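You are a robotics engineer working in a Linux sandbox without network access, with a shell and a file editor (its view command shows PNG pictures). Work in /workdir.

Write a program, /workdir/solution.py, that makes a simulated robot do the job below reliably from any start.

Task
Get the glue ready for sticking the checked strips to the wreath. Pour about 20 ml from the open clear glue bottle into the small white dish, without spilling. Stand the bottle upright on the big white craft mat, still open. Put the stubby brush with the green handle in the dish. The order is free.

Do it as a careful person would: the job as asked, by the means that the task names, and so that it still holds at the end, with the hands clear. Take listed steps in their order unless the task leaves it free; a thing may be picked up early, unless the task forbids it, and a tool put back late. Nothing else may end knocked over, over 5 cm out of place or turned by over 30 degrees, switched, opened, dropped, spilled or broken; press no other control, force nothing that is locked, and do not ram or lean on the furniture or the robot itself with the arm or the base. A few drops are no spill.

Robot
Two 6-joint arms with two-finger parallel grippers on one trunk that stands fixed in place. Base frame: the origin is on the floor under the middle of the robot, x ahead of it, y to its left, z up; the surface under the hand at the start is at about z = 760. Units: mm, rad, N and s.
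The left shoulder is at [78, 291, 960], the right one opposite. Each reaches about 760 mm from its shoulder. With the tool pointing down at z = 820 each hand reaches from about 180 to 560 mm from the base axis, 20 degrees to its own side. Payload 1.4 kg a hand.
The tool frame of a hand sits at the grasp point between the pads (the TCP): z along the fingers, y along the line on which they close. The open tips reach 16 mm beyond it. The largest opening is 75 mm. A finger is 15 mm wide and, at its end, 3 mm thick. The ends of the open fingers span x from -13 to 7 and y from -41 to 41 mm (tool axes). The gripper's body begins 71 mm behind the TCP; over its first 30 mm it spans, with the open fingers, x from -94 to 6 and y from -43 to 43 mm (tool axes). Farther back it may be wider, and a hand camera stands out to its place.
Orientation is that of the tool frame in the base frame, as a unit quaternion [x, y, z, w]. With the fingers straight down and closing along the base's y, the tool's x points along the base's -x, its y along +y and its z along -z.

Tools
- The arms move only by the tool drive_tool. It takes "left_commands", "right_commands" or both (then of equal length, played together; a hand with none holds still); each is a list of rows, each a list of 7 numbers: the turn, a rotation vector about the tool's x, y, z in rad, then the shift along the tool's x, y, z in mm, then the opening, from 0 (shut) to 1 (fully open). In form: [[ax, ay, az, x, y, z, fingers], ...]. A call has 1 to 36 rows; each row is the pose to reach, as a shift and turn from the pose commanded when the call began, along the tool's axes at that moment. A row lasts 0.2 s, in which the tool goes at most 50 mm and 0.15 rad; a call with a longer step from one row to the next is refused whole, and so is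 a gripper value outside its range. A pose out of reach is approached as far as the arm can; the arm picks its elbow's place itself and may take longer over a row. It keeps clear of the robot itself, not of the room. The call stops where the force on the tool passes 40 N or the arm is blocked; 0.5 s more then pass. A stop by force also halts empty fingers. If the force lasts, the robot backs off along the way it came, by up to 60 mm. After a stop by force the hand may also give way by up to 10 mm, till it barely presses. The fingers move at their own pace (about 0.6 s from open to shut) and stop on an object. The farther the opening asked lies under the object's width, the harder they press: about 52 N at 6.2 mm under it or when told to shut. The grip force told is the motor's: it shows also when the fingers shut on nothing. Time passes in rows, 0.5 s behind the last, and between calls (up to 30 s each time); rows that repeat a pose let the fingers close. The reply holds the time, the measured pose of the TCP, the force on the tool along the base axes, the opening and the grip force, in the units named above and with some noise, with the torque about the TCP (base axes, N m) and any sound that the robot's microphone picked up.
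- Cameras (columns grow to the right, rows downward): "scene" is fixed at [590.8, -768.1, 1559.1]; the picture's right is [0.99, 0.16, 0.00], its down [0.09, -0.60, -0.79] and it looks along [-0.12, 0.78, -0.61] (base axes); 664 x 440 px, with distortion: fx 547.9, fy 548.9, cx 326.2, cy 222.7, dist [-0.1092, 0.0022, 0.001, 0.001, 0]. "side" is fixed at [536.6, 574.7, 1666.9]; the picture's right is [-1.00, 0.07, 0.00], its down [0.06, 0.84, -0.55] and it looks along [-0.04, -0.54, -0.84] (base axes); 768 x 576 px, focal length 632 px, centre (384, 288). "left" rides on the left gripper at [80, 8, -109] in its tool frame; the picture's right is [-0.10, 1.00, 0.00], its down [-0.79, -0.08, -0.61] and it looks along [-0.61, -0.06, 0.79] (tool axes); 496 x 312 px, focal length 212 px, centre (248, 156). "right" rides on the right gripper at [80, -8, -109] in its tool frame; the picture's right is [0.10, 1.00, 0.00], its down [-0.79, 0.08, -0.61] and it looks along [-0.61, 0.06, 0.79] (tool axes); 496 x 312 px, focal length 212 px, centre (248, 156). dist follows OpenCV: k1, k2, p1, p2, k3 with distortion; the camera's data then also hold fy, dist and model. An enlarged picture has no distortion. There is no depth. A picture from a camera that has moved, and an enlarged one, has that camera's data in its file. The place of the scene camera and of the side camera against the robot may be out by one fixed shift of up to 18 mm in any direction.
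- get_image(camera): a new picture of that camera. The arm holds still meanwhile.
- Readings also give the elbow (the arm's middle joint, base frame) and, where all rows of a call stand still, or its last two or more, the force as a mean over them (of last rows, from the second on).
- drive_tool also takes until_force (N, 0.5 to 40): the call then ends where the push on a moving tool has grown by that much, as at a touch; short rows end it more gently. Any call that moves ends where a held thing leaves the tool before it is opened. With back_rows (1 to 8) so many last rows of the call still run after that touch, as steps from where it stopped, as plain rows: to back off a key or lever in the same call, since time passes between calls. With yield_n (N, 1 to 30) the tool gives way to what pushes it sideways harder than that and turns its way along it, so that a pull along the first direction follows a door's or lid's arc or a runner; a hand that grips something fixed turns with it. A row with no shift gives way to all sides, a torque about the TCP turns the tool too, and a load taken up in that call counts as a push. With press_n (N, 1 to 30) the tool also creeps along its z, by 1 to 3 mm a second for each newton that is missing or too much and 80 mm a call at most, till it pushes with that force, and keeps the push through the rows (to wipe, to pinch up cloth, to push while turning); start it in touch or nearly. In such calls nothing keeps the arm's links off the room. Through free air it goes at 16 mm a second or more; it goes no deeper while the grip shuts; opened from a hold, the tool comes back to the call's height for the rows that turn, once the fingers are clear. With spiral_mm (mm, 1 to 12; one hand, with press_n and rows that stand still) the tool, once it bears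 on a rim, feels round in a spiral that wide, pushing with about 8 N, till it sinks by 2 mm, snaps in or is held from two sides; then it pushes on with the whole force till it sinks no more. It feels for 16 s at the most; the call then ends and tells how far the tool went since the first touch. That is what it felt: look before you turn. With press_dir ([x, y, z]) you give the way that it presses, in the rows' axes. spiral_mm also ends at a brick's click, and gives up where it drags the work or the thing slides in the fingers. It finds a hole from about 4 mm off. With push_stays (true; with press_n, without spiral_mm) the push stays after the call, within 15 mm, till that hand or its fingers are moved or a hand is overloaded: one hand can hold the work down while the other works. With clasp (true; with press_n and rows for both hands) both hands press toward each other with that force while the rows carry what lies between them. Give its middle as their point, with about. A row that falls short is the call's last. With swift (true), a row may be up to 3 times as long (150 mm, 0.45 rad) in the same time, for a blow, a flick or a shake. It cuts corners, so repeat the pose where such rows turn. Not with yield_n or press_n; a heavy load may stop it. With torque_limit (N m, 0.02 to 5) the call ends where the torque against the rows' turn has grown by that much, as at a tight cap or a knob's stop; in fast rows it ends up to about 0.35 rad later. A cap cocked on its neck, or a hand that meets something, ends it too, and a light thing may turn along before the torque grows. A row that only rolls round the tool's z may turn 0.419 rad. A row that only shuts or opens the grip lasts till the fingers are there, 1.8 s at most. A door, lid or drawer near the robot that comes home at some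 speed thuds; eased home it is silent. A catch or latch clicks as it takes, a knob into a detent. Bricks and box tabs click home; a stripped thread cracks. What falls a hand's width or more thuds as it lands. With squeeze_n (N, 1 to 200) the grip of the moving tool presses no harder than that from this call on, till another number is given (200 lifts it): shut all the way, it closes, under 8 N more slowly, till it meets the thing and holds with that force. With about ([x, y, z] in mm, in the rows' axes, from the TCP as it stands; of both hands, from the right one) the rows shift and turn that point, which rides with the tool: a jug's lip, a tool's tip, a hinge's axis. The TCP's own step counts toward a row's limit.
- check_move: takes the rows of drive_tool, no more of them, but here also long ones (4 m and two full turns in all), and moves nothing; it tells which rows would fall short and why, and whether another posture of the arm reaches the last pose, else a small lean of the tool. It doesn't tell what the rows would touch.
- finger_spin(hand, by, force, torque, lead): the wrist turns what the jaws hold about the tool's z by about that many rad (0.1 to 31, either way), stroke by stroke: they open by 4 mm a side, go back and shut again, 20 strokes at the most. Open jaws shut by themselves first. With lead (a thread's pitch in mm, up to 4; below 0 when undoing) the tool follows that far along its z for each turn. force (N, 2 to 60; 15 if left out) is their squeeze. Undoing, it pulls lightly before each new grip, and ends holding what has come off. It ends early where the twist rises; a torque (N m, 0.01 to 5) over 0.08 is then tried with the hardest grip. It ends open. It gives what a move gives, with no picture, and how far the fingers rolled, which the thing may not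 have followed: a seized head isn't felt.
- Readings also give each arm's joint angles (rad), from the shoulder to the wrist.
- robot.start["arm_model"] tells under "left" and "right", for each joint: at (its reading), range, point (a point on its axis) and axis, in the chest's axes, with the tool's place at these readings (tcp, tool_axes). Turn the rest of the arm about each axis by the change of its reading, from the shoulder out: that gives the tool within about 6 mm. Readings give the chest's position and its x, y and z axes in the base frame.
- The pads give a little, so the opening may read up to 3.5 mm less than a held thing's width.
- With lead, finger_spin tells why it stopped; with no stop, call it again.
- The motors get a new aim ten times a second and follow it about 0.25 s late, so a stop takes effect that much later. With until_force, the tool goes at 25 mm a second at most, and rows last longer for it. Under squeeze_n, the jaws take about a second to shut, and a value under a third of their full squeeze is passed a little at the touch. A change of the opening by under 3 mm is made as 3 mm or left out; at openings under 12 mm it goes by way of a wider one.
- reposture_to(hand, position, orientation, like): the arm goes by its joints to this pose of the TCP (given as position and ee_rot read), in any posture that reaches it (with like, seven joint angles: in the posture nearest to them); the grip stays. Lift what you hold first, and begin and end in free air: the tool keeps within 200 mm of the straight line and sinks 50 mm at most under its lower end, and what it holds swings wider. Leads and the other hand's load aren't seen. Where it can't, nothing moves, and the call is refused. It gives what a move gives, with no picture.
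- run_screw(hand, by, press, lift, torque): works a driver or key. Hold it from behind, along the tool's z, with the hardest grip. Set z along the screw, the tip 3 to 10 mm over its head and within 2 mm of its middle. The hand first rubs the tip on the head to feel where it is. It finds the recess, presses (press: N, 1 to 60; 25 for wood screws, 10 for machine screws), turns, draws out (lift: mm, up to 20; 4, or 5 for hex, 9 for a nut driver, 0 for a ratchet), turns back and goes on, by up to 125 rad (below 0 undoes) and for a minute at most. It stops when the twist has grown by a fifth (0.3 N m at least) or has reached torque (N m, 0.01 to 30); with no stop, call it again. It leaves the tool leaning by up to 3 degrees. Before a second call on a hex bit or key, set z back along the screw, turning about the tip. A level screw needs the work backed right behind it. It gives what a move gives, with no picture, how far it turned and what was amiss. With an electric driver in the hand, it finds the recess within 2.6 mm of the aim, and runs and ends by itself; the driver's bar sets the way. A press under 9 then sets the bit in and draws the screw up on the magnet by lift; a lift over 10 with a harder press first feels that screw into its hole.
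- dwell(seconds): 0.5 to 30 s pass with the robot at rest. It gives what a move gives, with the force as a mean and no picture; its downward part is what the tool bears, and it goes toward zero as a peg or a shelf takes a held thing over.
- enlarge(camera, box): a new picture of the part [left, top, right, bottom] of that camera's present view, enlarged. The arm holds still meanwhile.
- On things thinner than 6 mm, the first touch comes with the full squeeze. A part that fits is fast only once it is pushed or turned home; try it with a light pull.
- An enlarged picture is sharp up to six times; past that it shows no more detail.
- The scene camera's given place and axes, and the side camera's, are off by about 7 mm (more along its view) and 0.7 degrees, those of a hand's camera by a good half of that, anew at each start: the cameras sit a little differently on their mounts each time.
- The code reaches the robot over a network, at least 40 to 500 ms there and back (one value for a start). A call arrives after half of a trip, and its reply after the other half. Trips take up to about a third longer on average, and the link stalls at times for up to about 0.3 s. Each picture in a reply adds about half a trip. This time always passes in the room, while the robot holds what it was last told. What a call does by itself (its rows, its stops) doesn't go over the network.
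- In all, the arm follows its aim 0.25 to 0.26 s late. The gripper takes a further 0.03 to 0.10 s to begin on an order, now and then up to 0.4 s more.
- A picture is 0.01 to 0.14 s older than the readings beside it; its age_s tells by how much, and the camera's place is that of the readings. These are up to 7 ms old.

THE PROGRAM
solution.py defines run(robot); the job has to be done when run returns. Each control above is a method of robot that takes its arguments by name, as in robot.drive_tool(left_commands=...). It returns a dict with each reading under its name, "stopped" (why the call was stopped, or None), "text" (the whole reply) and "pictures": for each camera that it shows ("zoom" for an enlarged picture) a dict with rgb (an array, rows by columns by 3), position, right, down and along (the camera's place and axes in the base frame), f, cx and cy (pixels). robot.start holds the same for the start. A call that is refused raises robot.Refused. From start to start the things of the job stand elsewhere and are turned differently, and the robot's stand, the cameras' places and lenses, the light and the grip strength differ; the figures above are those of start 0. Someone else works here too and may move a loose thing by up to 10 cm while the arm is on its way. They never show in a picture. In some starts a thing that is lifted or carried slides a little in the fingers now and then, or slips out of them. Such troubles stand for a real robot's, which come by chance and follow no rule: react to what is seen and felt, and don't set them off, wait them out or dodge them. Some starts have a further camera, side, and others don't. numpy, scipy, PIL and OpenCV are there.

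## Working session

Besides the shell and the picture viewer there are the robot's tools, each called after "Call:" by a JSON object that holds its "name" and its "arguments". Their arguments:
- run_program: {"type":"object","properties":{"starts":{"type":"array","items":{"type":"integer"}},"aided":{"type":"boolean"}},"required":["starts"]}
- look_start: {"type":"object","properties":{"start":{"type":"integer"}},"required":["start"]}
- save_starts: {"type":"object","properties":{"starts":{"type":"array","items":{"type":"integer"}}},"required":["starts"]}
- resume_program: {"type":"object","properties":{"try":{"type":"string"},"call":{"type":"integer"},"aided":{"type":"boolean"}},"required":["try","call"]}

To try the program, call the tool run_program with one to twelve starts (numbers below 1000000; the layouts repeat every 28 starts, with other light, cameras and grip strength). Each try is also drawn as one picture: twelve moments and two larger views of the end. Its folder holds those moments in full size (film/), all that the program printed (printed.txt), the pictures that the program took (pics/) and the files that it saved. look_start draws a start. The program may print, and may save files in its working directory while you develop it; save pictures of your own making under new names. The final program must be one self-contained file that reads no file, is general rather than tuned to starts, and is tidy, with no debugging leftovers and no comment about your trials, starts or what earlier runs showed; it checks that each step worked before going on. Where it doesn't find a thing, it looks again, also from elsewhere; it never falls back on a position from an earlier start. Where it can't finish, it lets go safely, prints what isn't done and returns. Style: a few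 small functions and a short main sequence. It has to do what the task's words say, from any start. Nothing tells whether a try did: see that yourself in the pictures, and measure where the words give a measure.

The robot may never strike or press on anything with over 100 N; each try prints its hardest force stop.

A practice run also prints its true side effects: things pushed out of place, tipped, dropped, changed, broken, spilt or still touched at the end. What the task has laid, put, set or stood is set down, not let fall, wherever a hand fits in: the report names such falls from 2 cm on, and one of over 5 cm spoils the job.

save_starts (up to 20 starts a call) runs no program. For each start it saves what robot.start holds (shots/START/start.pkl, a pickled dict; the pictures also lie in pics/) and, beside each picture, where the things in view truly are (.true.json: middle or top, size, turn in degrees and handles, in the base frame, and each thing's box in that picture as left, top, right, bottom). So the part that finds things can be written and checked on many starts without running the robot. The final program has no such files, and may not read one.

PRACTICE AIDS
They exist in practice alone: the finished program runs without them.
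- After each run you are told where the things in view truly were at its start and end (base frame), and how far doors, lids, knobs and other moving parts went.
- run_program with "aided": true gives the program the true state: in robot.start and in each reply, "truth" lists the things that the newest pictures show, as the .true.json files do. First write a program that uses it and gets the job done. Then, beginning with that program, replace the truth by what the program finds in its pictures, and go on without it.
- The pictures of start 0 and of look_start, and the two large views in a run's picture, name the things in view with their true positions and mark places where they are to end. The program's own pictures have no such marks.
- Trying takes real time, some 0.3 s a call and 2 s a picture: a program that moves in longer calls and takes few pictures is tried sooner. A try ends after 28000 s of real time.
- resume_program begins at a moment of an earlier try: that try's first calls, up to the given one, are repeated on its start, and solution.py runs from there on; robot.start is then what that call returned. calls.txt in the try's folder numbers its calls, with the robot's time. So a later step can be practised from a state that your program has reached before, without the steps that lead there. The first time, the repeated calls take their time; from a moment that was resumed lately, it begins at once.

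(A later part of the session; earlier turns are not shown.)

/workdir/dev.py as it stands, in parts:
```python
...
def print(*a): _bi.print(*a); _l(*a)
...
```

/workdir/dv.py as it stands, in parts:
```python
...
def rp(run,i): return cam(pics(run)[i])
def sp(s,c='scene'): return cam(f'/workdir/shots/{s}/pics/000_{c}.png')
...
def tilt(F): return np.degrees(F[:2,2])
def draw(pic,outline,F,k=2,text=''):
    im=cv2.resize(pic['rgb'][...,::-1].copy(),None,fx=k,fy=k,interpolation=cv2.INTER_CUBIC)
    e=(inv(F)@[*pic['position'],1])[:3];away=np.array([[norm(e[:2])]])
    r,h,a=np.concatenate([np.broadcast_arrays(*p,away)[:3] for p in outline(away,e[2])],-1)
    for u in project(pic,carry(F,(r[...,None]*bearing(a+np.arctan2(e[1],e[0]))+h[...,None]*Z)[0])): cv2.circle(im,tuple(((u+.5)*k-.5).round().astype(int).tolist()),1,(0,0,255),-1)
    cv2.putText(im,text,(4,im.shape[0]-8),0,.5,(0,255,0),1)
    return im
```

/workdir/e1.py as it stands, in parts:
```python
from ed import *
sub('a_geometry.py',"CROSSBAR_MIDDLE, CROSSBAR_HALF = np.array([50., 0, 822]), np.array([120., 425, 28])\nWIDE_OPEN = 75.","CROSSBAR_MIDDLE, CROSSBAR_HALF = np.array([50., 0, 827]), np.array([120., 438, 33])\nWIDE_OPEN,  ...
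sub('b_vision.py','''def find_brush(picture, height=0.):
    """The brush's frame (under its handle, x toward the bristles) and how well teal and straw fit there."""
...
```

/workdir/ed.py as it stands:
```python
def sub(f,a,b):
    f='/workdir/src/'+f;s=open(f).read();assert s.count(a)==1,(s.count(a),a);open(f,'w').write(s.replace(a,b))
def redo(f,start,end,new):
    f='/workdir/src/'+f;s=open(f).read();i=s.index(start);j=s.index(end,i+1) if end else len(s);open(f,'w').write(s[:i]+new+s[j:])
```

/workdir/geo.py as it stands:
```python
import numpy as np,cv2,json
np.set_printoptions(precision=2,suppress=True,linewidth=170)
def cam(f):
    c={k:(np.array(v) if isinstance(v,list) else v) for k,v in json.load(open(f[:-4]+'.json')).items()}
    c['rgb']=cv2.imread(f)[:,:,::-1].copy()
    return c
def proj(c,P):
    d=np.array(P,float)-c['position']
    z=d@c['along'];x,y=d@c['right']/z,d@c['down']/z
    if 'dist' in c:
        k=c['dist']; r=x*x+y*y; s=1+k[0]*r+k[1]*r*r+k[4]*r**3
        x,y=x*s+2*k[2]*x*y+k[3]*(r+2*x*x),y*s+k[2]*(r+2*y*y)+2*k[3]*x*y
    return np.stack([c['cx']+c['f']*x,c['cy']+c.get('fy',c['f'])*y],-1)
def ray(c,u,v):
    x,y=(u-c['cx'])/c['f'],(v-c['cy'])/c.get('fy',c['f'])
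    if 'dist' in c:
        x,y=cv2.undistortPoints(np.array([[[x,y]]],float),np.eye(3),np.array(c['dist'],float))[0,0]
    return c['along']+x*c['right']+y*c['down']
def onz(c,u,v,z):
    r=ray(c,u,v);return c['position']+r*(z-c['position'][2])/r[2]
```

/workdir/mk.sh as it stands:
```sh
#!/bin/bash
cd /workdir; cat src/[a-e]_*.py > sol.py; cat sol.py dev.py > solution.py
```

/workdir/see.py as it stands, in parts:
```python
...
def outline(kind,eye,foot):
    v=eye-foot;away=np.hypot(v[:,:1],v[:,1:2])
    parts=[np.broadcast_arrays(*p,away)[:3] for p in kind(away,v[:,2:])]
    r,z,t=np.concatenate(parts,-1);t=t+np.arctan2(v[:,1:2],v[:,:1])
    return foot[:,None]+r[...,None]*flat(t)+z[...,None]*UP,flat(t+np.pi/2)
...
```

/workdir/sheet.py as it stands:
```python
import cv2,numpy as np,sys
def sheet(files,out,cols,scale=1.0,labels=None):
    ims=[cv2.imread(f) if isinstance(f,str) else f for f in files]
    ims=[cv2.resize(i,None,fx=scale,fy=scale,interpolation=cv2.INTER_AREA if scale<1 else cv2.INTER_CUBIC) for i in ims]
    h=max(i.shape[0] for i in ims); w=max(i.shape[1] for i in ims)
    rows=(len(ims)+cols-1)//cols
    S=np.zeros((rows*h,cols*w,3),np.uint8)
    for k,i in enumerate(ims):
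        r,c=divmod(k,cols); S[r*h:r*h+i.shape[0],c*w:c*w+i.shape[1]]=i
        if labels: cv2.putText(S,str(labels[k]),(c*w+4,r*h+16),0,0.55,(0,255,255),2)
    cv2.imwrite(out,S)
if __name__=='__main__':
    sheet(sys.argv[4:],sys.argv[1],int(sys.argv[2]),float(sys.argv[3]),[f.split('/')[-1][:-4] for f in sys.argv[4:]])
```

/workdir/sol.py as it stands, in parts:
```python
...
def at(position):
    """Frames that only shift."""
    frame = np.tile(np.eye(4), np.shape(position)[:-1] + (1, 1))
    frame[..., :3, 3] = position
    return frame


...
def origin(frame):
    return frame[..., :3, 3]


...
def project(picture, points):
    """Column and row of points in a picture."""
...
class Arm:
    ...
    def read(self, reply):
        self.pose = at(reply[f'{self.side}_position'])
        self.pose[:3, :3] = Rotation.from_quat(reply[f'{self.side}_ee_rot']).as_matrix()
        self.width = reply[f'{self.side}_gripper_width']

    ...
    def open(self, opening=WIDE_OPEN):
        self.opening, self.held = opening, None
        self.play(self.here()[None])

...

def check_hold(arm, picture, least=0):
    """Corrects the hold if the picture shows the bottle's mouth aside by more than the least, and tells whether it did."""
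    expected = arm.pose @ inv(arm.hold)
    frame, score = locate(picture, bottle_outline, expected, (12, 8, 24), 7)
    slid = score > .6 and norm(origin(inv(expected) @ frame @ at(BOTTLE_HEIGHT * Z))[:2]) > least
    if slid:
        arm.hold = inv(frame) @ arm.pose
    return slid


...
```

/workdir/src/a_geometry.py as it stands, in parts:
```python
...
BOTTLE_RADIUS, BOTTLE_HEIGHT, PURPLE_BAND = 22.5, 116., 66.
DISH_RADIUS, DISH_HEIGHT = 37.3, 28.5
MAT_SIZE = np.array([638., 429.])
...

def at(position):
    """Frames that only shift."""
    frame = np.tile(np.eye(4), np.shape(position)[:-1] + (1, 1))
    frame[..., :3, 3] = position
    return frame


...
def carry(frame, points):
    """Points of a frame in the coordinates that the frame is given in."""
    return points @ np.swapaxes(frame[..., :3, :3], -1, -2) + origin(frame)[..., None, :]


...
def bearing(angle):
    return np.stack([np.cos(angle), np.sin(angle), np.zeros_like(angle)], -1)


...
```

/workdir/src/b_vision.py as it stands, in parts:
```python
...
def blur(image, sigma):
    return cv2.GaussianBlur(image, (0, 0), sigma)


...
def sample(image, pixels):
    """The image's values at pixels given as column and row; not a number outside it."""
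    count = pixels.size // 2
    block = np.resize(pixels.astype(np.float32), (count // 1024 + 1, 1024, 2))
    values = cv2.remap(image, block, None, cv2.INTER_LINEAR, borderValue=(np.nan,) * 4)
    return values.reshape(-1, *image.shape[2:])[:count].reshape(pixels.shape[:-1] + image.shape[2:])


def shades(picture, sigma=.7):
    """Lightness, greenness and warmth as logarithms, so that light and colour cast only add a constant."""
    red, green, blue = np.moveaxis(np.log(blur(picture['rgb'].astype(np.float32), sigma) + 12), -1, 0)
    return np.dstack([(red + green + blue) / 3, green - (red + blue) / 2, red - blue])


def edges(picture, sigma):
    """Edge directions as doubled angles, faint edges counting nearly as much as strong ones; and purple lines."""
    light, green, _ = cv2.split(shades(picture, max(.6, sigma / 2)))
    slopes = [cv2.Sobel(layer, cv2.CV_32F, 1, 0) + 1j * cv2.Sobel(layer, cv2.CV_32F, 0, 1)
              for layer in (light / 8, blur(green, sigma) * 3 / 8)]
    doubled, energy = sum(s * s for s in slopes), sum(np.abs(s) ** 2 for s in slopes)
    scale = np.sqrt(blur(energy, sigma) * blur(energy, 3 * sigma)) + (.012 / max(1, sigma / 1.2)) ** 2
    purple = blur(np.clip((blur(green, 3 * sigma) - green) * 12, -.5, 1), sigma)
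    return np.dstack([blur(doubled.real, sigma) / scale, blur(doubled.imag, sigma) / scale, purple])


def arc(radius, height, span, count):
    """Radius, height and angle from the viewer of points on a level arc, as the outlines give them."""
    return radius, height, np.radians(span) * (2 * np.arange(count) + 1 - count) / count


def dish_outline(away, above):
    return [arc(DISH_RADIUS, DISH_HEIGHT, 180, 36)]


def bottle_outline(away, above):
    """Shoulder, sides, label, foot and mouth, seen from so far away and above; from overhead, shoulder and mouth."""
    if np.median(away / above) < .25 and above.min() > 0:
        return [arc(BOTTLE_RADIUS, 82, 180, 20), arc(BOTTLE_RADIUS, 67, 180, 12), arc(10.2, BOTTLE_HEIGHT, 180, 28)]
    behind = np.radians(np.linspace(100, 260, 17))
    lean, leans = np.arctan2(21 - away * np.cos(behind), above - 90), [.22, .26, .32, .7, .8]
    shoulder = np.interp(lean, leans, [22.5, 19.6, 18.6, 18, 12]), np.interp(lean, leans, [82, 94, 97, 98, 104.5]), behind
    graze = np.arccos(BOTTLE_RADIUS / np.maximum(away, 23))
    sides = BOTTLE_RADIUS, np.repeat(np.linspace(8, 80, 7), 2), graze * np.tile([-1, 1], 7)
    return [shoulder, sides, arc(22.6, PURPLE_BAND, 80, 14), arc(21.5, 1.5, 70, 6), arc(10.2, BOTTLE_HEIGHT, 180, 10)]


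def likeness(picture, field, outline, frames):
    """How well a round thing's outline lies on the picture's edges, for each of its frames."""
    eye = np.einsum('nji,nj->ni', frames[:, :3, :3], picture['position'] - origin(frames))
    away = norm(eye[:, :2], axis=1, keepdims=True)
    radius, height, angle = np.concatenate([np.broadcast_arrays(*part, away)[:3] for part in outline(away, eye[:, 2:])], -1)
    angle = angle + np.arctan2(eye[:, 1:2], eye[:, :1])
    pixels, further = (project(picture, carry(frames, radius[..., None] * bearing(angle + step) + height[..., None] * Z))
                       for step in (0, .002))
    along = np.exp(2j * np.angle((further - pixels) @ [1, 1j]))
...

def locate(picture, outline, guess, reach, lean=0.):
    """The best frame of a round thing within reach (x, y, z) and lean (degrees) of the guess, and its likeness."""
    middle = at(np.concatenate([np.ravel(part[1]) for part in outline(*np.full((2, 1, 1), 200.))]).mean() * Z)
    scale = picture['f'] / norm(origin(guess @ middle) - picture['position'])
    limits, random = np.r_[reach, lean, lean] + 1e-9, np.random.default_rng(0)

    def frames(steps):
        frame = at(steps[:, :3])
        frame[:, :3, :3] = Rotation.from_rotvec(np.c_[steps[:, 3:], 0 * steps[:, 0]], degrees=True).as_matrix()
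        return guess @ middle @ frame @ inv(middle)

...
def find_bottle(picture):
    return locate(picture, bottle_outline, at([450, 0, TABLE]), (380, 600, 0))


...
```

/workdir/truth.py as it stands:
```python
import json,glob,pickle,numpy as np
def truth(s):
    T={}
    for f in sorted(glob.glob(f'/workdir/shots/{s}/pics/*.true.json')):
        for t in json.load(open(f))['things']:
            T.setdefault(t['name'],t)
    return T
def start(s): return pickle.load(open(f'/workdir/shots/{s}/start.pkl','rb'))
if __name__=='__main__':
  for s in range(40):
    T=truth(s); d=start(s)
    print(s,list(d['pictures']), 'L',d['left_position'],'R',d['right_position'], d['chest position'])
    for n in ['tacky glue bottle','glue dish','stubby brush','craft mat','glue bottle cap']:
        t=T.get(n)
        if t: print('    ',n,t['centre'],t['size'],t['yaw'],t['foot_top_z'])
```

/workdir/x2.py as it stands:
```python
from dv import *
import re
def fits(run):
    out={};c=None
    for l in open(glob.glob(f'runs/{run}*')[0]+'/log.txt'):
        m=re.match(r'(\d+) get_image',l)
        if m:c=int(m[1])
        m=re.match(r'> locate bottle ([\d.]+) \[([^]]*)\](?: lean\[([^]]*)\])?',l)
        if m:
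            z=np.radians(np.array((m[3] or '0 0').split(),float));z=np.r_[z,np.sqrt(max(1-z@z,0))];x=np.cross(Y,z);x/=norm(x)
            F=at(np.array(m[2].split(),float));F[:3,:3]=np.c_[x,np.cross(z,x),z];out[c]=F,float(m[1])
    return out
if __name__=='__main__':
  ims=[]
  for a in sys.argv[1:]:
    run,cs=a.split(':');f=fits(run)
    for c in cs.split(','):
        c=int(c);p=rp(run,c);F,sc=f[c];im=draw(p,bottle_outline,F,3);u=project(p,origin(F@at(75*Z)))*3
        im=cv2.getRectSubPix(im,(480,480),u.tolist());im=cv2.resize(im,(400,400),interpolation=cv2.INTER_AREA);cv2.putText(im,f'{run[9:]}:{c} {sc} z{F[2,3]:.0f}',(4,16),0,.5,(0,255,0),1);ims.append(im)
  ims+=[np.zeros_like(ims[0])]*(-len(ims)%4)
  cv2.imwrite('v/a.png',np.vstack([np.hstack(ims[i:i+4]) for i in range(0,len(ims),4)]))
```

View /workdir/v/a.png

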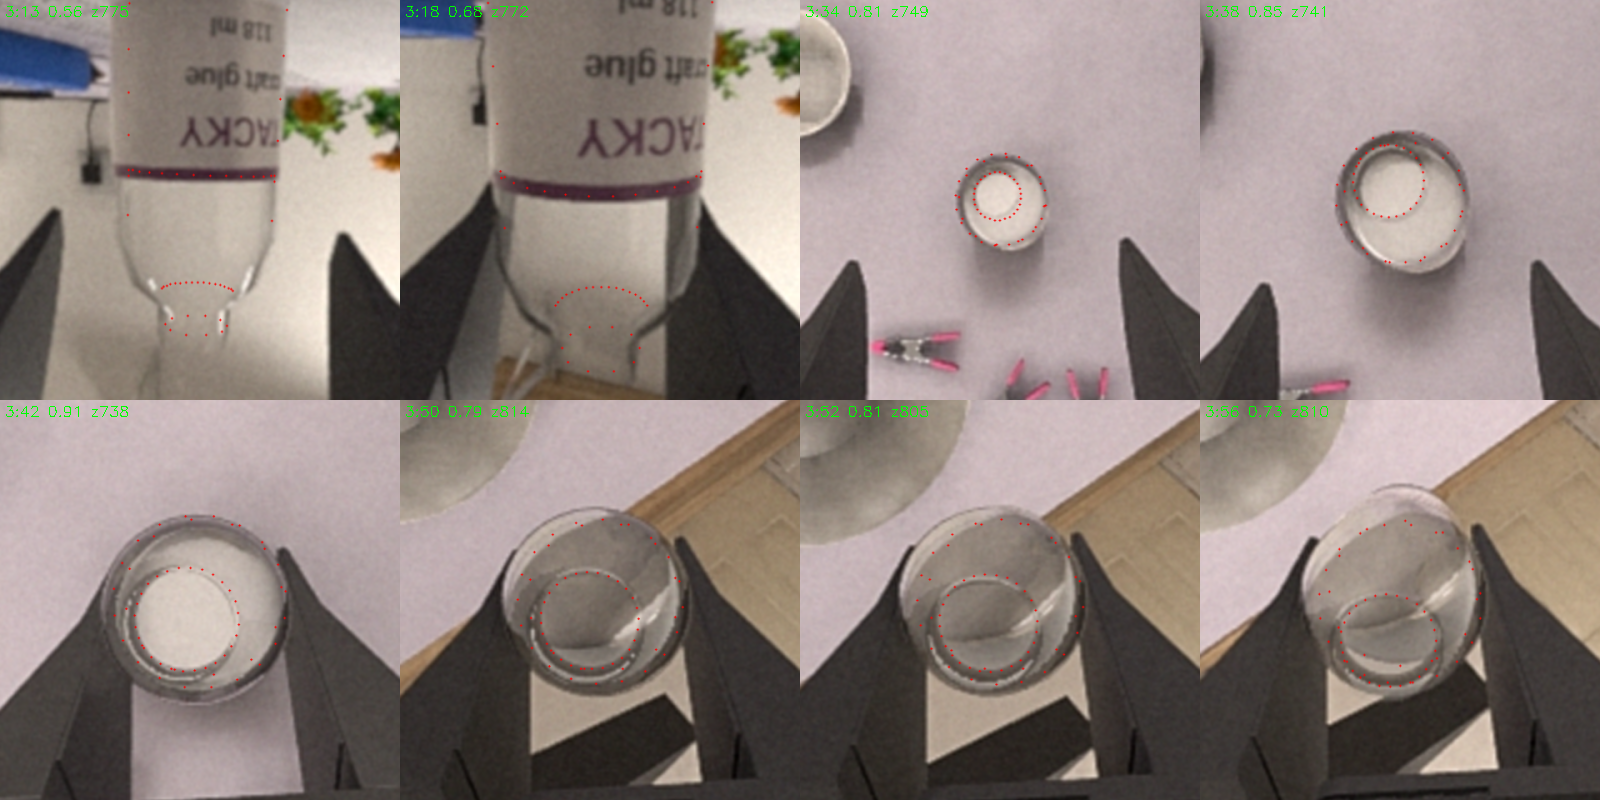

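```bash
cd /workdir && grep -h -B2 "check_hold" runs/013_start{0,4,21}/log.txt | grep -oE "^[0-9]+ get" | tr '\n' ' '; ls runs; python - <<'E'
from dv import *
from x2 import fits
ims=[]
for run,cs in (('013_start3',[42,50]),('013_start0',[16,22]),('013_start4',[]),('013_start21',[])):
    f=fits(run);L=open(glob.glob(f'runs/{run}*')[0]+'/log.txt').read().split('\n')
    import re
    held=[];c=None
    for l in L:
        m=re.match(r'(\d+) get_image',l)
        if m:c=int(m[1])
        if 'check_hold' in l: held.append(c)
    if run=='013_start3': held=held[2:]
    for c in held[0],held[1]:
        p=rp(run,c);F,sc=f[c];u=project(p,origin(F@at(85*Z)))
        im=cv2.getRectSubPix(p['rgb'][...,::-1].copy(),(110,110),u.tolist());im=cv2.resize(im,(385,385),interpolation=cv2.INTER_CUBIC);im=cv2.normalize(im,None,0,255,cv2.NORM_MINMAX);cv2.putText(im,f'{run[9:]}:{c}',(4,16),0,.5,(0,255,0),1);ims.append(im)
cv2.imwrite('v/a.png',np.vstack([np.hstack(ims[0::2]),np.hstack(ims[1::2])]))
E
```

```text
16 get 43 get 17 get 42 get 22 get 53 get 003_start0
004_start2
005_start0
006_start0
007_start20
008_start20
009_start9
010_start20
011_start18
011_start3
011_start4
011_start9
012_start20
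013_start0
013_start18
013_start21
013_start3
013_start4
013_start9
```

View /workdir/v/a.png

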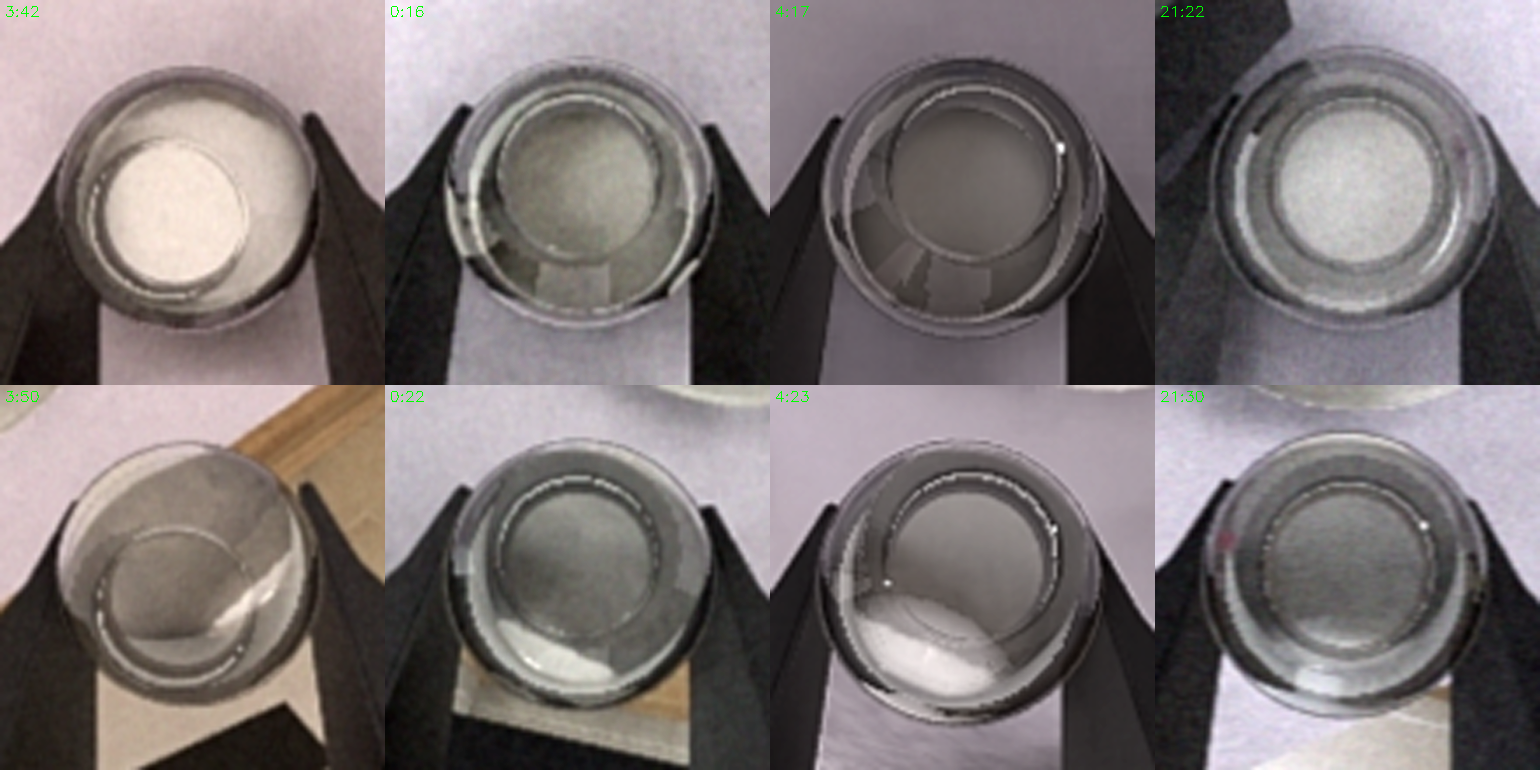

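```bash
cd /workdir && cp -r src src_v2 && python - <<'E'
from ed import *
redo('b_vision.py','def edges(','def locate(','''def edges(picture, sigma):
    """Edge directions as doubled angles, faint edges counting nearly as much as strong ones; and purple lines on white."""
    light, green, warm = cv2.split(shades(picture, max(.6, sigma / 2)))
    slopes = [cv2.Sobel(layer, cv2.CV_32F, 1, 0) + 1j * cv2.Sobel(layer, cv2.CV_32F, 0, 1)
              for layer in (light / 8, blur(green, sigma) * 3 / 8)]
    doubled, energy = sum(s * s for s in slopes), sum(np.abs(s) ** 2 for s in slopes)
    scale = np.sqrt(blur(energy, sigma) * blur(energy, 3 * sigma)) + (.012 / max(1, sigma / 1.2)) ** 2
    gaudy = np.maximum(np.maximum(green - np.median(green), np.abs(warm - np.median(warm)) / 3) - .12, 0)
    purple = blur(np.clip((blur(green - 3 * gaudy, 3 * sigma) - green) * 12, -.5, 1), sigma)
    return np.dstack([blur(doubled.real, sigma) / scale, blur(doubled.imag, sigma) / scale, purple])


def arc(radius, height, span, count, weight=1.):
    """Radius, height, angle from the viewer and weight of points on a level arc, as the outlines give them."""
    return radius, height, np.radians(span) * (2 * np.arange(count) + 1 - count) / count, weight


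def dish_outline(away, above):
    return [arc(DISH_RADIUS, DISH_HEIGHT, 180, 36)]


def bottle_outline(away, above):
    """What shows of the bottle from so far away and above; from overhead it is rings, with no further ring outside."""
    elevation = np.degrees(np.median(np.arctan2(above, away)))
    if elevation > 76:
        return [arc(BOTTLE_RADIUS, 82, 180, 28, 2), arc(10.2, BOTTLE_HEIGHT, 180, 20, 1.5), arc(9.2, 106, 180, 10),
                arc(24.4, 82, 180, 12, -1.5), arc(25.6, 82, 180, 12, -1.5)]
    level = np.median(above - 90 < away / 3)
    heights = np.repeat(np.linspace(8, 113, 15) if level else np.linspace(8, 80, 7), 2)
    radius, slope = np.interp(heights, *BOTTLE_PROFILE), (np.interp(heights + 1, *BOTTLE_PROFILE) - np.interp(heights - 1, *BOTTLE_PROFILE)) / 2
    graze = np.arccos(np.clip((radius + slope * (above - heights)) / away, -1, 1))
    parts = [(radius, heights, graze * np.resize([-1, 1], len(heights)), 1.), arc(22.6, PURPLE_BAND, 80, 14),
             arc(21.5, 1.5, 70, 6), arc(10.2, BOTTLE_HEIGHT, 180, 10)]
    behind = np.radians(np.linspace(100, 260, 17))
    lean, leans = np.arctan2(21 - away * np.cos(behind), above - 90), [.22, .26, .32, .7, .8]
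    shoulder = np.interp(lean, leans, [22.5, 19.6, 18.6, 18, 12]), np.interp(lean, leans, [82, 94, 97, 98, 104.5]), behind, 1.
    return parts if level else [*parts, shoulder]


def likeness(picture, field, outline, frames):
    """How well a round thing's outline lies on the picture's edges, for each of its frames."""
    eye = np.einsum('nji,nj->ni', frames[:, :3, :3], picture['position'] - origin(frames))
    away = norm(eye[:, :2], axis=1, keepdims=True)
    parts = [np.broadcast_arrays(*part, away)[:4] for part in outline(away, eye[:, 2:])]
    radius, height, angle, weight = np.concatenate(parts, -1)
    angle = angle + np.arctan2(eye[:, 1:2], eye[:, :1])
    pixels, further = (project(picture, carry(frames, radius[..., None] * bearing(angle + step) + height[..., None] * Z))
                       for step in (0, .002))
    along = weight * np.exp(2j * np.angle((further - pixels) @ [1, 1j]))
    match = (sample(field, pixels) * np.stack([-along.real, -along.imag, 2 * (height == PURPLE_BAND)], -1)).sum(-1)
    return np.nansum(match, 1) / np.maximum(np.isfinite(match).sum(1), .6 * match.shape[1])


''')
sub('a_geometry.py',"DISH_RADIUS, DISH_HEIGHT =","BOTTLE_PROFILE = [82, 94, 98, 104.5, 107], [22.5, 19.6, 18, 12, 10.2]\nDISH_RADIUS, DISH_HEIGHT =")
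E
./mk.sh; cat > x3.py <<'E'
from dv import *
from x2 import fits
import re
def held(run):
    out=[];c=None
    for l in open(glob.glob(f'runs/{run}*')[0]+'/log.txt'):
        m=re.match(r'(\d+) get_image',l)
        if m:c=int(m[1])
        if 'check_hold' in l: out.append(c)
    return out
if __name__=='__main__':
 ims=[]
 for run in sys.argv[1:]:
    f=fits(run);H=held(run);print(run)
    for c in f:
        p=rp(run,c)
        if p['f']>300: continue
        F,sc=f[c]
        if c not in H and abs(F[2,3]-760)>0.01 or c in H:
            G=F if c in H else at([F[0,3],F[1,3],766])
            N,s2=locate(p,bottle_outline,G@at(6*Z*(c in H)),(12,8,24) if c in H else (24,24,24),7)
            e=(inv(N)@[*p['position'],1])[:3]
            print(c,'H' if c in H else ' ',f'{sc:.2f}>{s2:.2f}',origin(N@at(66*Z)).round(),'eye',f'{norm(e[:2]):.0f} {e[2]:.0f}','old',f"{(inv(F)@[*p['position'],1])[2]:.0f}",tilt(N).round() if c not in H else '')
            im=draw(p,bottle_outline,N,3);u=project(p,origin(N@at(75*Z)))*3;w=int(212*3*120/norm(e-[0,0,75]))
            im=cv2.getRectSubPix(im,(w,w),u.tolist());im=cv2.resize(im,(260,260),interpolation=cv2.INTER_AREA);cv2.putText(im,f'{run[9:]}:{c} {s2:.2f}',(4,16),0,.5,(0,255,0),1);ims.append(im)
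 ims+=[np.zeros_like(ims[0])]*(-len(ims)%7)
 cv2.imwrite('v/a.png',np.vstack([np.hstack(ims[i:i+7]) for i in range(0,len(ims),7)]))
E
python x3.py 013_start3 013_start21
```

```text
013_start3
9   0.67>0.62 [735. -43. 840.] eye 287 199 old 176 [-4.  1.]
11   0.87>0.98 [745. -46. 833.] eye 175 94 old 104 [0. 4.]
13   0.56>0.92 [735. -48. 838.] eye 153 52 old 59 [-2.  3.]
18 H 0.68>0.87 [733. -46. 838.] eye 118 38 old 33 
21 H 0.83>1.02 [368. 142. 912.] eye 118 44 old 43 
28   0.61>0.62 [365. 158. 831.] eye 255 190 old 189 [-2. -0.]
34   0.81>0.76 [353. 137. 816.] eye 17 349 old 350 [-1.  2.]
36   0.91>0.83 [353. 140. 828.] eye 44 289 old 315 [ 3. -5.]
38   0.85>0.90 [353. 137. 824.] eye 37 251 old 271 [ 4. -4.]
42 H 0.91>1.03 [353. 132. 815.] eye 16 207 old 218 
50 H 0.79>0.89 [425. -33. 849.] eye 16 208 old 225 
52 H 0.81>0.85 [426. -27. 837.] eye 19 206 old 224 
54 H 0.70>0.70 [426. -32. 841.] eye 32 207 old 222 
56 H 0.73>0.69 [421. -37. 842.] eye 28 218 old 224 
58 H 0.72>0.68 [418. -42. 838.] eye 28 217 old 223 
60 H 0.73>0.69 [418. -42. 842.] eye 28 218 old 224 
62 H 0.65>0.70 [427. -33. 837.] eye 35 204 old 214 
64 H 0.64>0.74 [427. -34. 839.] eye 34 205 old 212 
66 H 0.65>0.71 [429. -33. 839.] eye 33 202 old 206 
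68 H 0.59>0.61 [422. -34. 838.] eye 38 207 old 214 
70 H 0.55>0.61 [429. -32. 840.] eye 42 201 old 206 
72 H 0.59>0.63 [423. -40. 837.] eye 48 209 old 211 
77 H 0.66>0.62 [524. 345. 889.] eye 28 215 old 214 
84   1.01>0.84 [528. 338. 826.] eye 6 339 old 359 [-1.  1.]
013_start21
7   0.52>0.59 [ 227. -245.  823.] eye 49 339 old 341 [-2. -4.]
11   0.86>0.84 [ 135. -488.  819.] eye 17 345 old 351 [-0.  0.]
13   0.68>0.62 [ 128. -495.  838.] eye 43 311 old 332 [3. 2.]
15   0.71>0.72 [ 128. -490.  832.] eye 47 284 old 293 [ 4. -1.]
17   0.74>0.78 [ 130. -490.  827.] eye 40 250 old 254 [1. 0.]
22 H 0.97>0.98 [ 133. -485.  823.] eye 4 199 old 213 
30 H 0.83>0.91 [ 385. -169.  841.] eye 3 198 old 205 
32 H 0.85>0.92 [ 387. -162.  848.] eye 4 197 old 200 
34 H 0.87>0.93 [ 389. -161.  850.] eye 3 196 old 200 
36 H 0.84>0.89 [ 386. -162.  846.] eye 8 195 old 199 
38 H 0.84>0.95 [ 388. -161.  847.] eye 6 197 old 200 
40 H 0.82>0.94 [ 388. -161.  848.] eye 9 197 old 201 
42 H 0.78>0.95 [ 387. -161.  845.] eye 10 198 old 200 
44 H 0.80>0.99 [ 384. -162.  845.] eye 10 198 old 209 
46 H 0.83>1.02 [ 387. -160.  845.] eye 11 198 old 210 
48 H 0.83>1.03 [ 385. -161.  845.] eye 10 197 old 210 
50 H 0.82>0.98 [ 386. -162.  845.] eye 10 198 old 212 
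53 H 0.88>1.01 [ 382. -550.  896.] eye 12 198 old 199 
60   0.78>0.70 [ 381. -550.  831.] eye 24 324 old 330 [-0.  0.]
```

View /workdir/v/a.png

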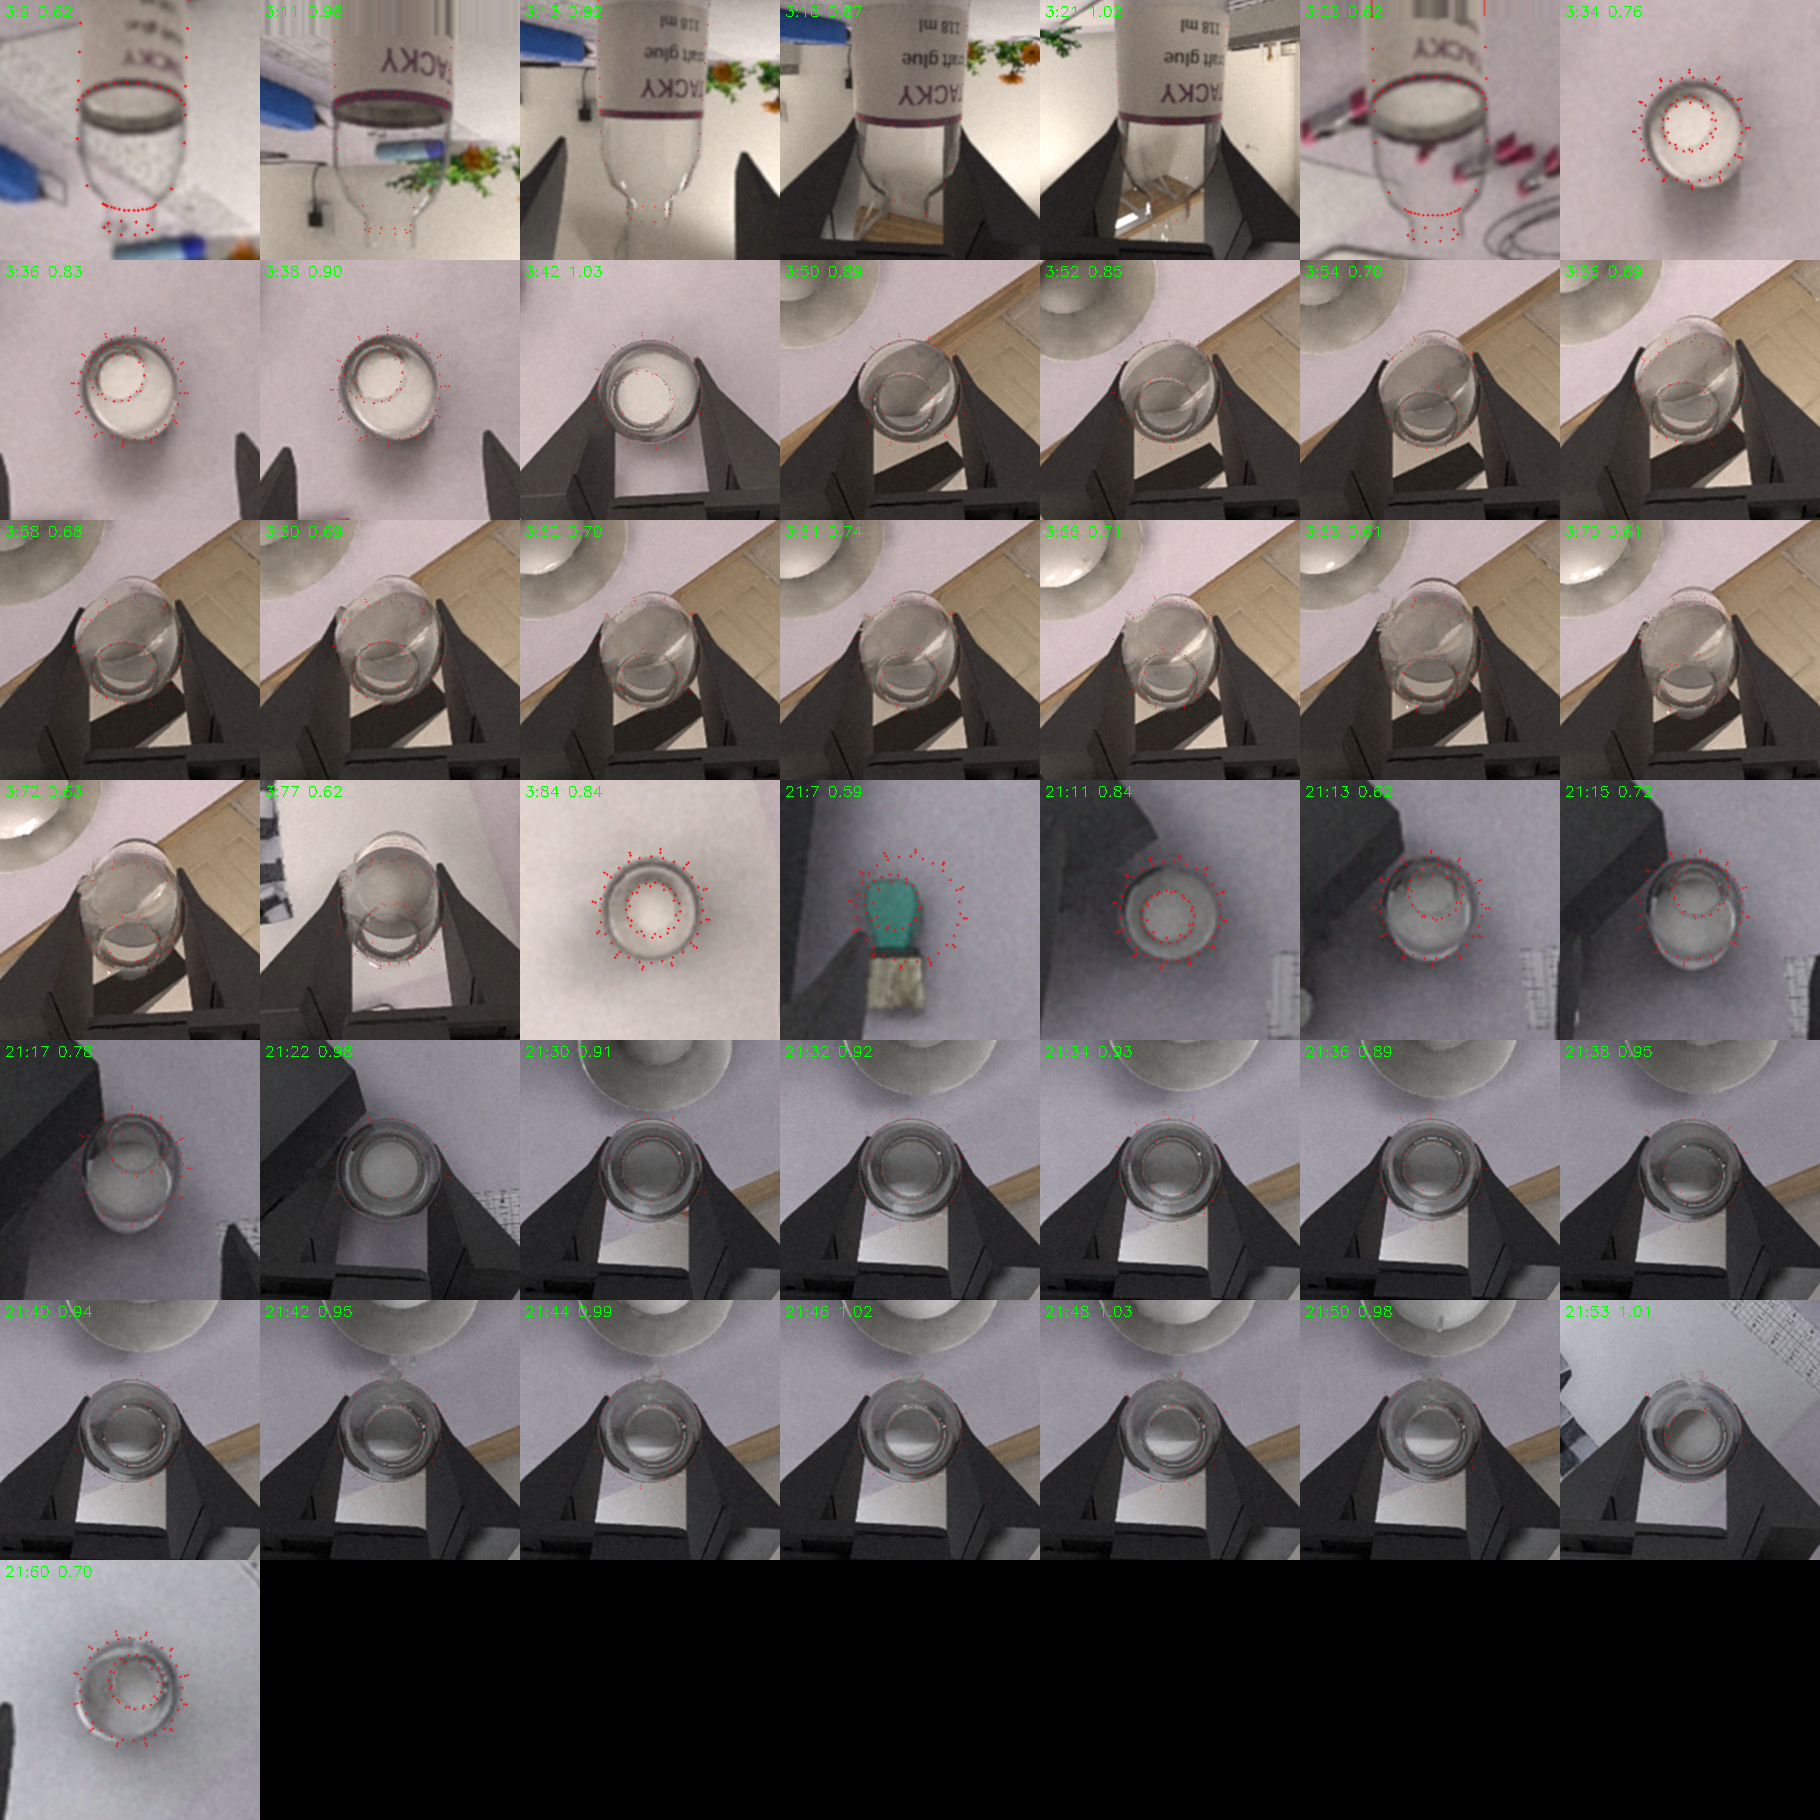

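```bash
cd /workdir && python - <<'E'
from ed import *
redo('b_vision.py','def bottle_outline(','def likeness(','''def bottle_outline(away, above):
    """What shows of the bottle from so far away and above; from overhead it is rings, with no further ring outside."""
    def brim(angle, weight=1., beyond=0):
        lean, leans = np.arctan2(22 - away * np.cos(angle), above - 90), [-.01, .01, .22, .26, .32, .7, .8]
        return (np.interp(lean, leans, [22, 22.5, 22.5, 19.6, 18.6, 18, 12]) + beyond,
                np.interp(lean, leans, [1.5, 82, 82, 94, 97, 98, 104.5]), angle, weight)

    def sides(heights):
        radius, upper, lower = (np.interp(heights + step, *BOTTLE_PROFILE) for step in (0, .5, -.5))
        graze = np.arccos(np.clip((radius + (upper - lower) * (above - heights)) / away, -1, 1))
        return [(radius, heights, graze, 1.), (radius, heights, -graze, 1.)]

    steepness = np.median((above - 90) / np.maximum(away, 1))
    if steepness > 2.3:
        around = np.arange(28) * np.pi / 14
        return [brim(around, 2), brim(around[::2], -1.3, 1.9), brim(around[1::2], -1.3, 3.1),
                arc(10.2, BOTTLE_HEIGHT, 180, 20, 1.5), arc(9.2, 106, 180, 10)]
    shoulder = [brim(np.radians(np.linspace(100, 260, 17)))] if steepness > .33 else sides(np.linspace(86, 113, 8))
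    return [*shoulder, *sides(np.linspace(8, 80, 7)), arc(22.6, PURPLE_BAND, 80, 14), arc(21.5, 1.5, 70, 6),
            arc(10.2, BOTTLE_HEIGHT, 180, 10)]


''')
E
./mk.sh; python x3.py 013_start3 013_start0 013_start4 013_start18 | cut -c1-70 | paste - - | column -t -s$'\t'
cat > x4.py <<'E'
from dv import *
for camn in sys.argv[1:]:
 out=[]
 for s in range(40):
    c=sp(s,camn);T=truth(s)
    F,sc=find_bottle(c);e=norm(origin(F)[:2]-T['tacky glue bottle']['centre'][:2])
    # best false one
    import sol
    L=sol.likeness
    def masked(p,f,o,fr): return np.where(norm(origin(fr)[:,:2]-T['tacky glue bottle']['centre'][:2],axis=1)<75,-1,L(p,f,o,fr))
    sol.likeness=masked;G,s2=find_bottle(c);sol.likeness=L
    out.append(f'{s}:{sc:.2f}{"" if e<45 else "!"}/{s2:.2f}'+(f'{origin(G)[:2].astype(int)}' if s2>.5 else ''))
 print(camn,' '.join(out))
E
(python x4.py scene & python x4.py side; wait)
```

```text
scene 0:0.83/0.43 1:0.75/0.42 2:0.83/0.43 3:0.87/0.43 4:0.75/0.40 5:0.76/0.46 6:0.68/0.37 7:0.59/0.42 8:0.83/0.41 9:0.81/0.48 10:0.80/0.44 11:0.74/0.45 12:0.80/0.49 13:0.89/0.41 14:0.75/0.42 15:0.70/0.42 16:0.88/0.44 17:0.64/0.42 18:0.75/0.60[534 164] 19:0.62/0.49 20:0.76/0.49 21:0.63/0.46 22:0.75/0.46 23:0.84/0.47 24:0.90/0.42 25:0.86/0.41 26:0.82/0.43 27:0.79/0.46 28:0.75/0.40 29:0.68/0.49 30:0.75/0.43 31:0.86/0.42 32:0.86/0.44 33:0.43!/0.43 34:0.64/0.38 35:0.60/0.43 36:0.88/0.41 37:0.88/0.41 38:0.80/0.40 39:0.91/0.46
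side 0:0.82/0.48 1:0.80/0.56[402 -88] 2:0.92/0.38 3:0.89/0.18 4:0.83/0.50[390 168] 5:0.80/0.43 6:0.91/0.42 7:0.90/0.46 8:0.63/0.40 9:0.93/0.43 10:0.84/0.45 11:0.92/0.36 12:0.84/0.45 13:0.90/0.42 14:0.94/0.25 15:1.00/0.42 16:0.85/0.55[734 108] 17:0.91/0.37 18:0.58/0.45 19:0.80/0.41 20:1.07/0.38 21:0.41/0.39 22:0.83/0.43 23:0.83/0.34 24:0.93/0.46 25:0.74/0.50 26:0.77/0.47 27:0.97/0.47 28:0.80/0.52[406 -96] 29:0.94/0.57[ 398 -100] 30:0.88/0.46 31:0.90/0.47 32:0.80/0.49 33:0.96/0.45 34:0.84/0.47 35:0.95/0.44 36:0.96/0.47 37:0.83/0.47 38:0.86/0.37 39:0.80/0.44bash: column: command not found
```

```bash
cd /workdir && python x3.py 013_start3 013_start0 013_start4 013_start18 | sed -E 's/ +/ /g; s/\. / /g; s/\.\]/]/g' | cut -c1-60 | paste - - ; python - <<'E'
from dv import *
ims=[]
for s,cn in (33,'scene'),(7,'scene'),(21,'side'),(18,'side'):
    p=sp(s,cn);pos=truth(s)['tacky glue bottle']['centre'];F,sc=locate(p,bottle_outline,at([pos[0],pos[1],760]),(28,28,0))
    im=draw(p,bottle_outline,F,4);u=project(p,np.array(pos))*4;im=cv2.getRectSubPix(im,(360,360),u.tolist());cv2.putText(im,f'{s} {cn} {sc:.2f}',(4,16),0,.5,(0,255,0),1);ims.append(im)
cv2.imwrite('v/b.png',np.hstack(ims))
E
```

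```text
013_start3	9 0.67>0.62 [737 -43 840] eye 290 198 old 176 [-3 1]
11 0.87>0.95 [746 -46 834] eye 175 98 old 104 [-1 2]	13 0.56>0.94 [734 -48 838] eye 152 54 old 59 [-2 3]
18 H 0.68>0.89 [732 -47 837] eye 116 36 old 33 	21 H 0.83>0.98 [368 143 912] eye 119 45 old 43 
28 0.61>0.62 [365 157 832] eye 254 190 old 189 [-2 -0]	34 0.81>0.75 [353 140 826] eye 34 337 old 350 [-1 -2]
36 0.91>0.84 [353 137 821] eye 35 298 old 315 [ 2 -2]	38 0.85>0.90 [353 135 818] eye 33 259 old 271 [ 2 -2]
42 H 0.91>0.97 [353 131 814] eye 17 209 old 218 	50 H 0.79>0.87 [425 -33 848] eye 19 208 old 225 
52 H 0.81>0.84 [425 -29 835] eye 21 209 old 224 	54 H 0.70>0.69 [420 -40 840] eye 33 216 old 222 
56 H 0.73>0.71 [423 -38 841] eye 34 217 old 224 	58 H 0.72>0.69 [419 -43 836] eye 34 217 old 223 
60 H 0.73>0.71 [419 -44 841] eye 34 217 old 224 	62 H 0.65>0.78 [425 -36 836] eye 39 207 old 214 
64 H 0.64>0.75 [426 -38 837] eye 40 208 old 212 	66 H 0.65>0.77 [427 -38 838] eye 39 206 old 206 
68 H 0.59>0.68 [418 -37 836] eye 42 211 old 214 	70 H 0.55>0.65 [421 -39 840] eye 42 211 old 206 
72 H 0.59>0.79 [426 -38 838] eye 49 205 old 211 	77 H 0.66>0.69 [525 343 884] eye 42 216 old 214 
84 1.01>0.80 [528 338 824] eye 6 341 old 359 [-0 0]	013_start0
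8 0.69>0.68 [ 406 -194 830] eye 62 329 old 326 [3 1]	10 0.72>0.78 [ 407 -194 830] eye 53 288 old 286 [2 1]
12 0.67>0.75 [ 408 -193 828] eye 50 262 old 260 [2 1]	16 H 0.90>0.83 [ 415 -189 825] eye 8 206 old 211 
22 H 0.93>0.87 [373 141 841] eye 9 208 old 210 	24 H 0.96>0.93 [374 140 825] eye 8 206 old 208 
26 H 0.95>0.85 [376 146 839] eye 8 208 old 210 	28 H 0.83>0.87 [378 142 838] eye 6 205 old 210 
30 H 0.87>0.81 [377 141 837] eye 8 205 old 210 	32 H 0.87>0.83 [377 144 840] eye 8 206 old 210 
34 H 0.81>0.81 [376 142 840] eye 8 205 old 210 	36 H 0.80>0.83 [377 141 838] eye 11 206 old 210 
38 H 0.82>0.83 [377 144 839] eye 8 205 old 211 	40 H 0.80>0.83 [377 141 840] eye 9 205 old 209 
43 H 0.89>0.91 [ 636 -154 893] eye 6 205 old 209 	51 0.77>0.76 [ 640 -156 831] eye 48 330 old 336 [3 0]
013_start4	8 0.71>0.62 [ 361 -224 835] eye 44 319 old 319 [2 2]
10 0.77>0.78 [ 362 -223 834] eye 55 294 old 292 [2 3]	12 0.73>0.87 [ 363 -221 834] eye 58 251 old 251 [2 3]
17 H 1.00>1.03 [ 362 -219 832] eye 11 200 old 203 	23 H 0.84>0.85 [412 26 850] eye 17 198 old 207 
25 H 0.84>0.87 [416 28 851] eye 11 199 old 208 	27 H 0.85>0.86 [418 28 850] eye 18 198 old 205 
29 H 0.82>0.82 [418 24 846] eye 9 199 old 205 	31 H 0.83>0.81 [414 24 841] eye 8 199 old 205 
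33 H 0.82>0.86 [417 28 848] eye 11 200 old 203 	35 H 0.79>0.85 [416 28 844] eye 11 199 old 204 
37 H 0.79>0.88 [416 26 844] eye 10 199 old 206 	39 H 0.80>0.89 [416 28 846] eye 16 199 old 206 
42 H 0.93>0.99 [ 606 -134 890] eye 7 199 old 205 	50 0.79>0.78 [ 610 -135 838] eye 43 324 old 325 [1 2]
013_start18	8 1.04>0.86 [ 157 -462 832] eye 10 330 old 340 [-2 -3]
10 1.09>0.88 [ 156 -462 832] eye 7 319 old 332 [-2 -3]	12 0.73>0.74 [ 154 -465 841] eye 37 278 old 296 [ 1 -1]
14 0.78>0.82 [ 154 -466 839] eye 38 238 old 249 [-0 -0]	22 0.71>0.71 [ 158 -464 841] eye 49 316 old 331 [ 1 -0]
27 0.66>0.67 [ 158 -464 842] eye 48 321 old 331 [0 0]	47 0.56>0.48 [ 241 -379 830] eye 69 329 old 338 [ 2 -3]
49 0.60>0.53 [ 244 -396 828] eye 21 297 old 304 [-1 4]	51 0.55>0.49 [ 242 -399 828] eye 12 253 old 268 [2 4]
72 0.71>0.70 [ 158 -463 841] eye 45 320 old 329 [ 1 -1]	79 0.67>0.67 [ 158 -464 841] eye 47 320 old 331 [ 1 -0]
86 0.72>0.71 [ 158 -464 840] eye 45 322 old 334 [ 1 -1]	93 0.66>0.67 [ 159 -464 838] eye 48 324 old 334 [1 0]
128 0.69>0.69 [ 158 -464 841] eye 44 321 old 332 [ 1 -1]	164 0.55>0.47 [ 236 -380 836] eye 56 326 old 334 [7 1]
168 0.53>0.49 [ 242 -397 831] eye 14 254 old 271 [1 4]	
```

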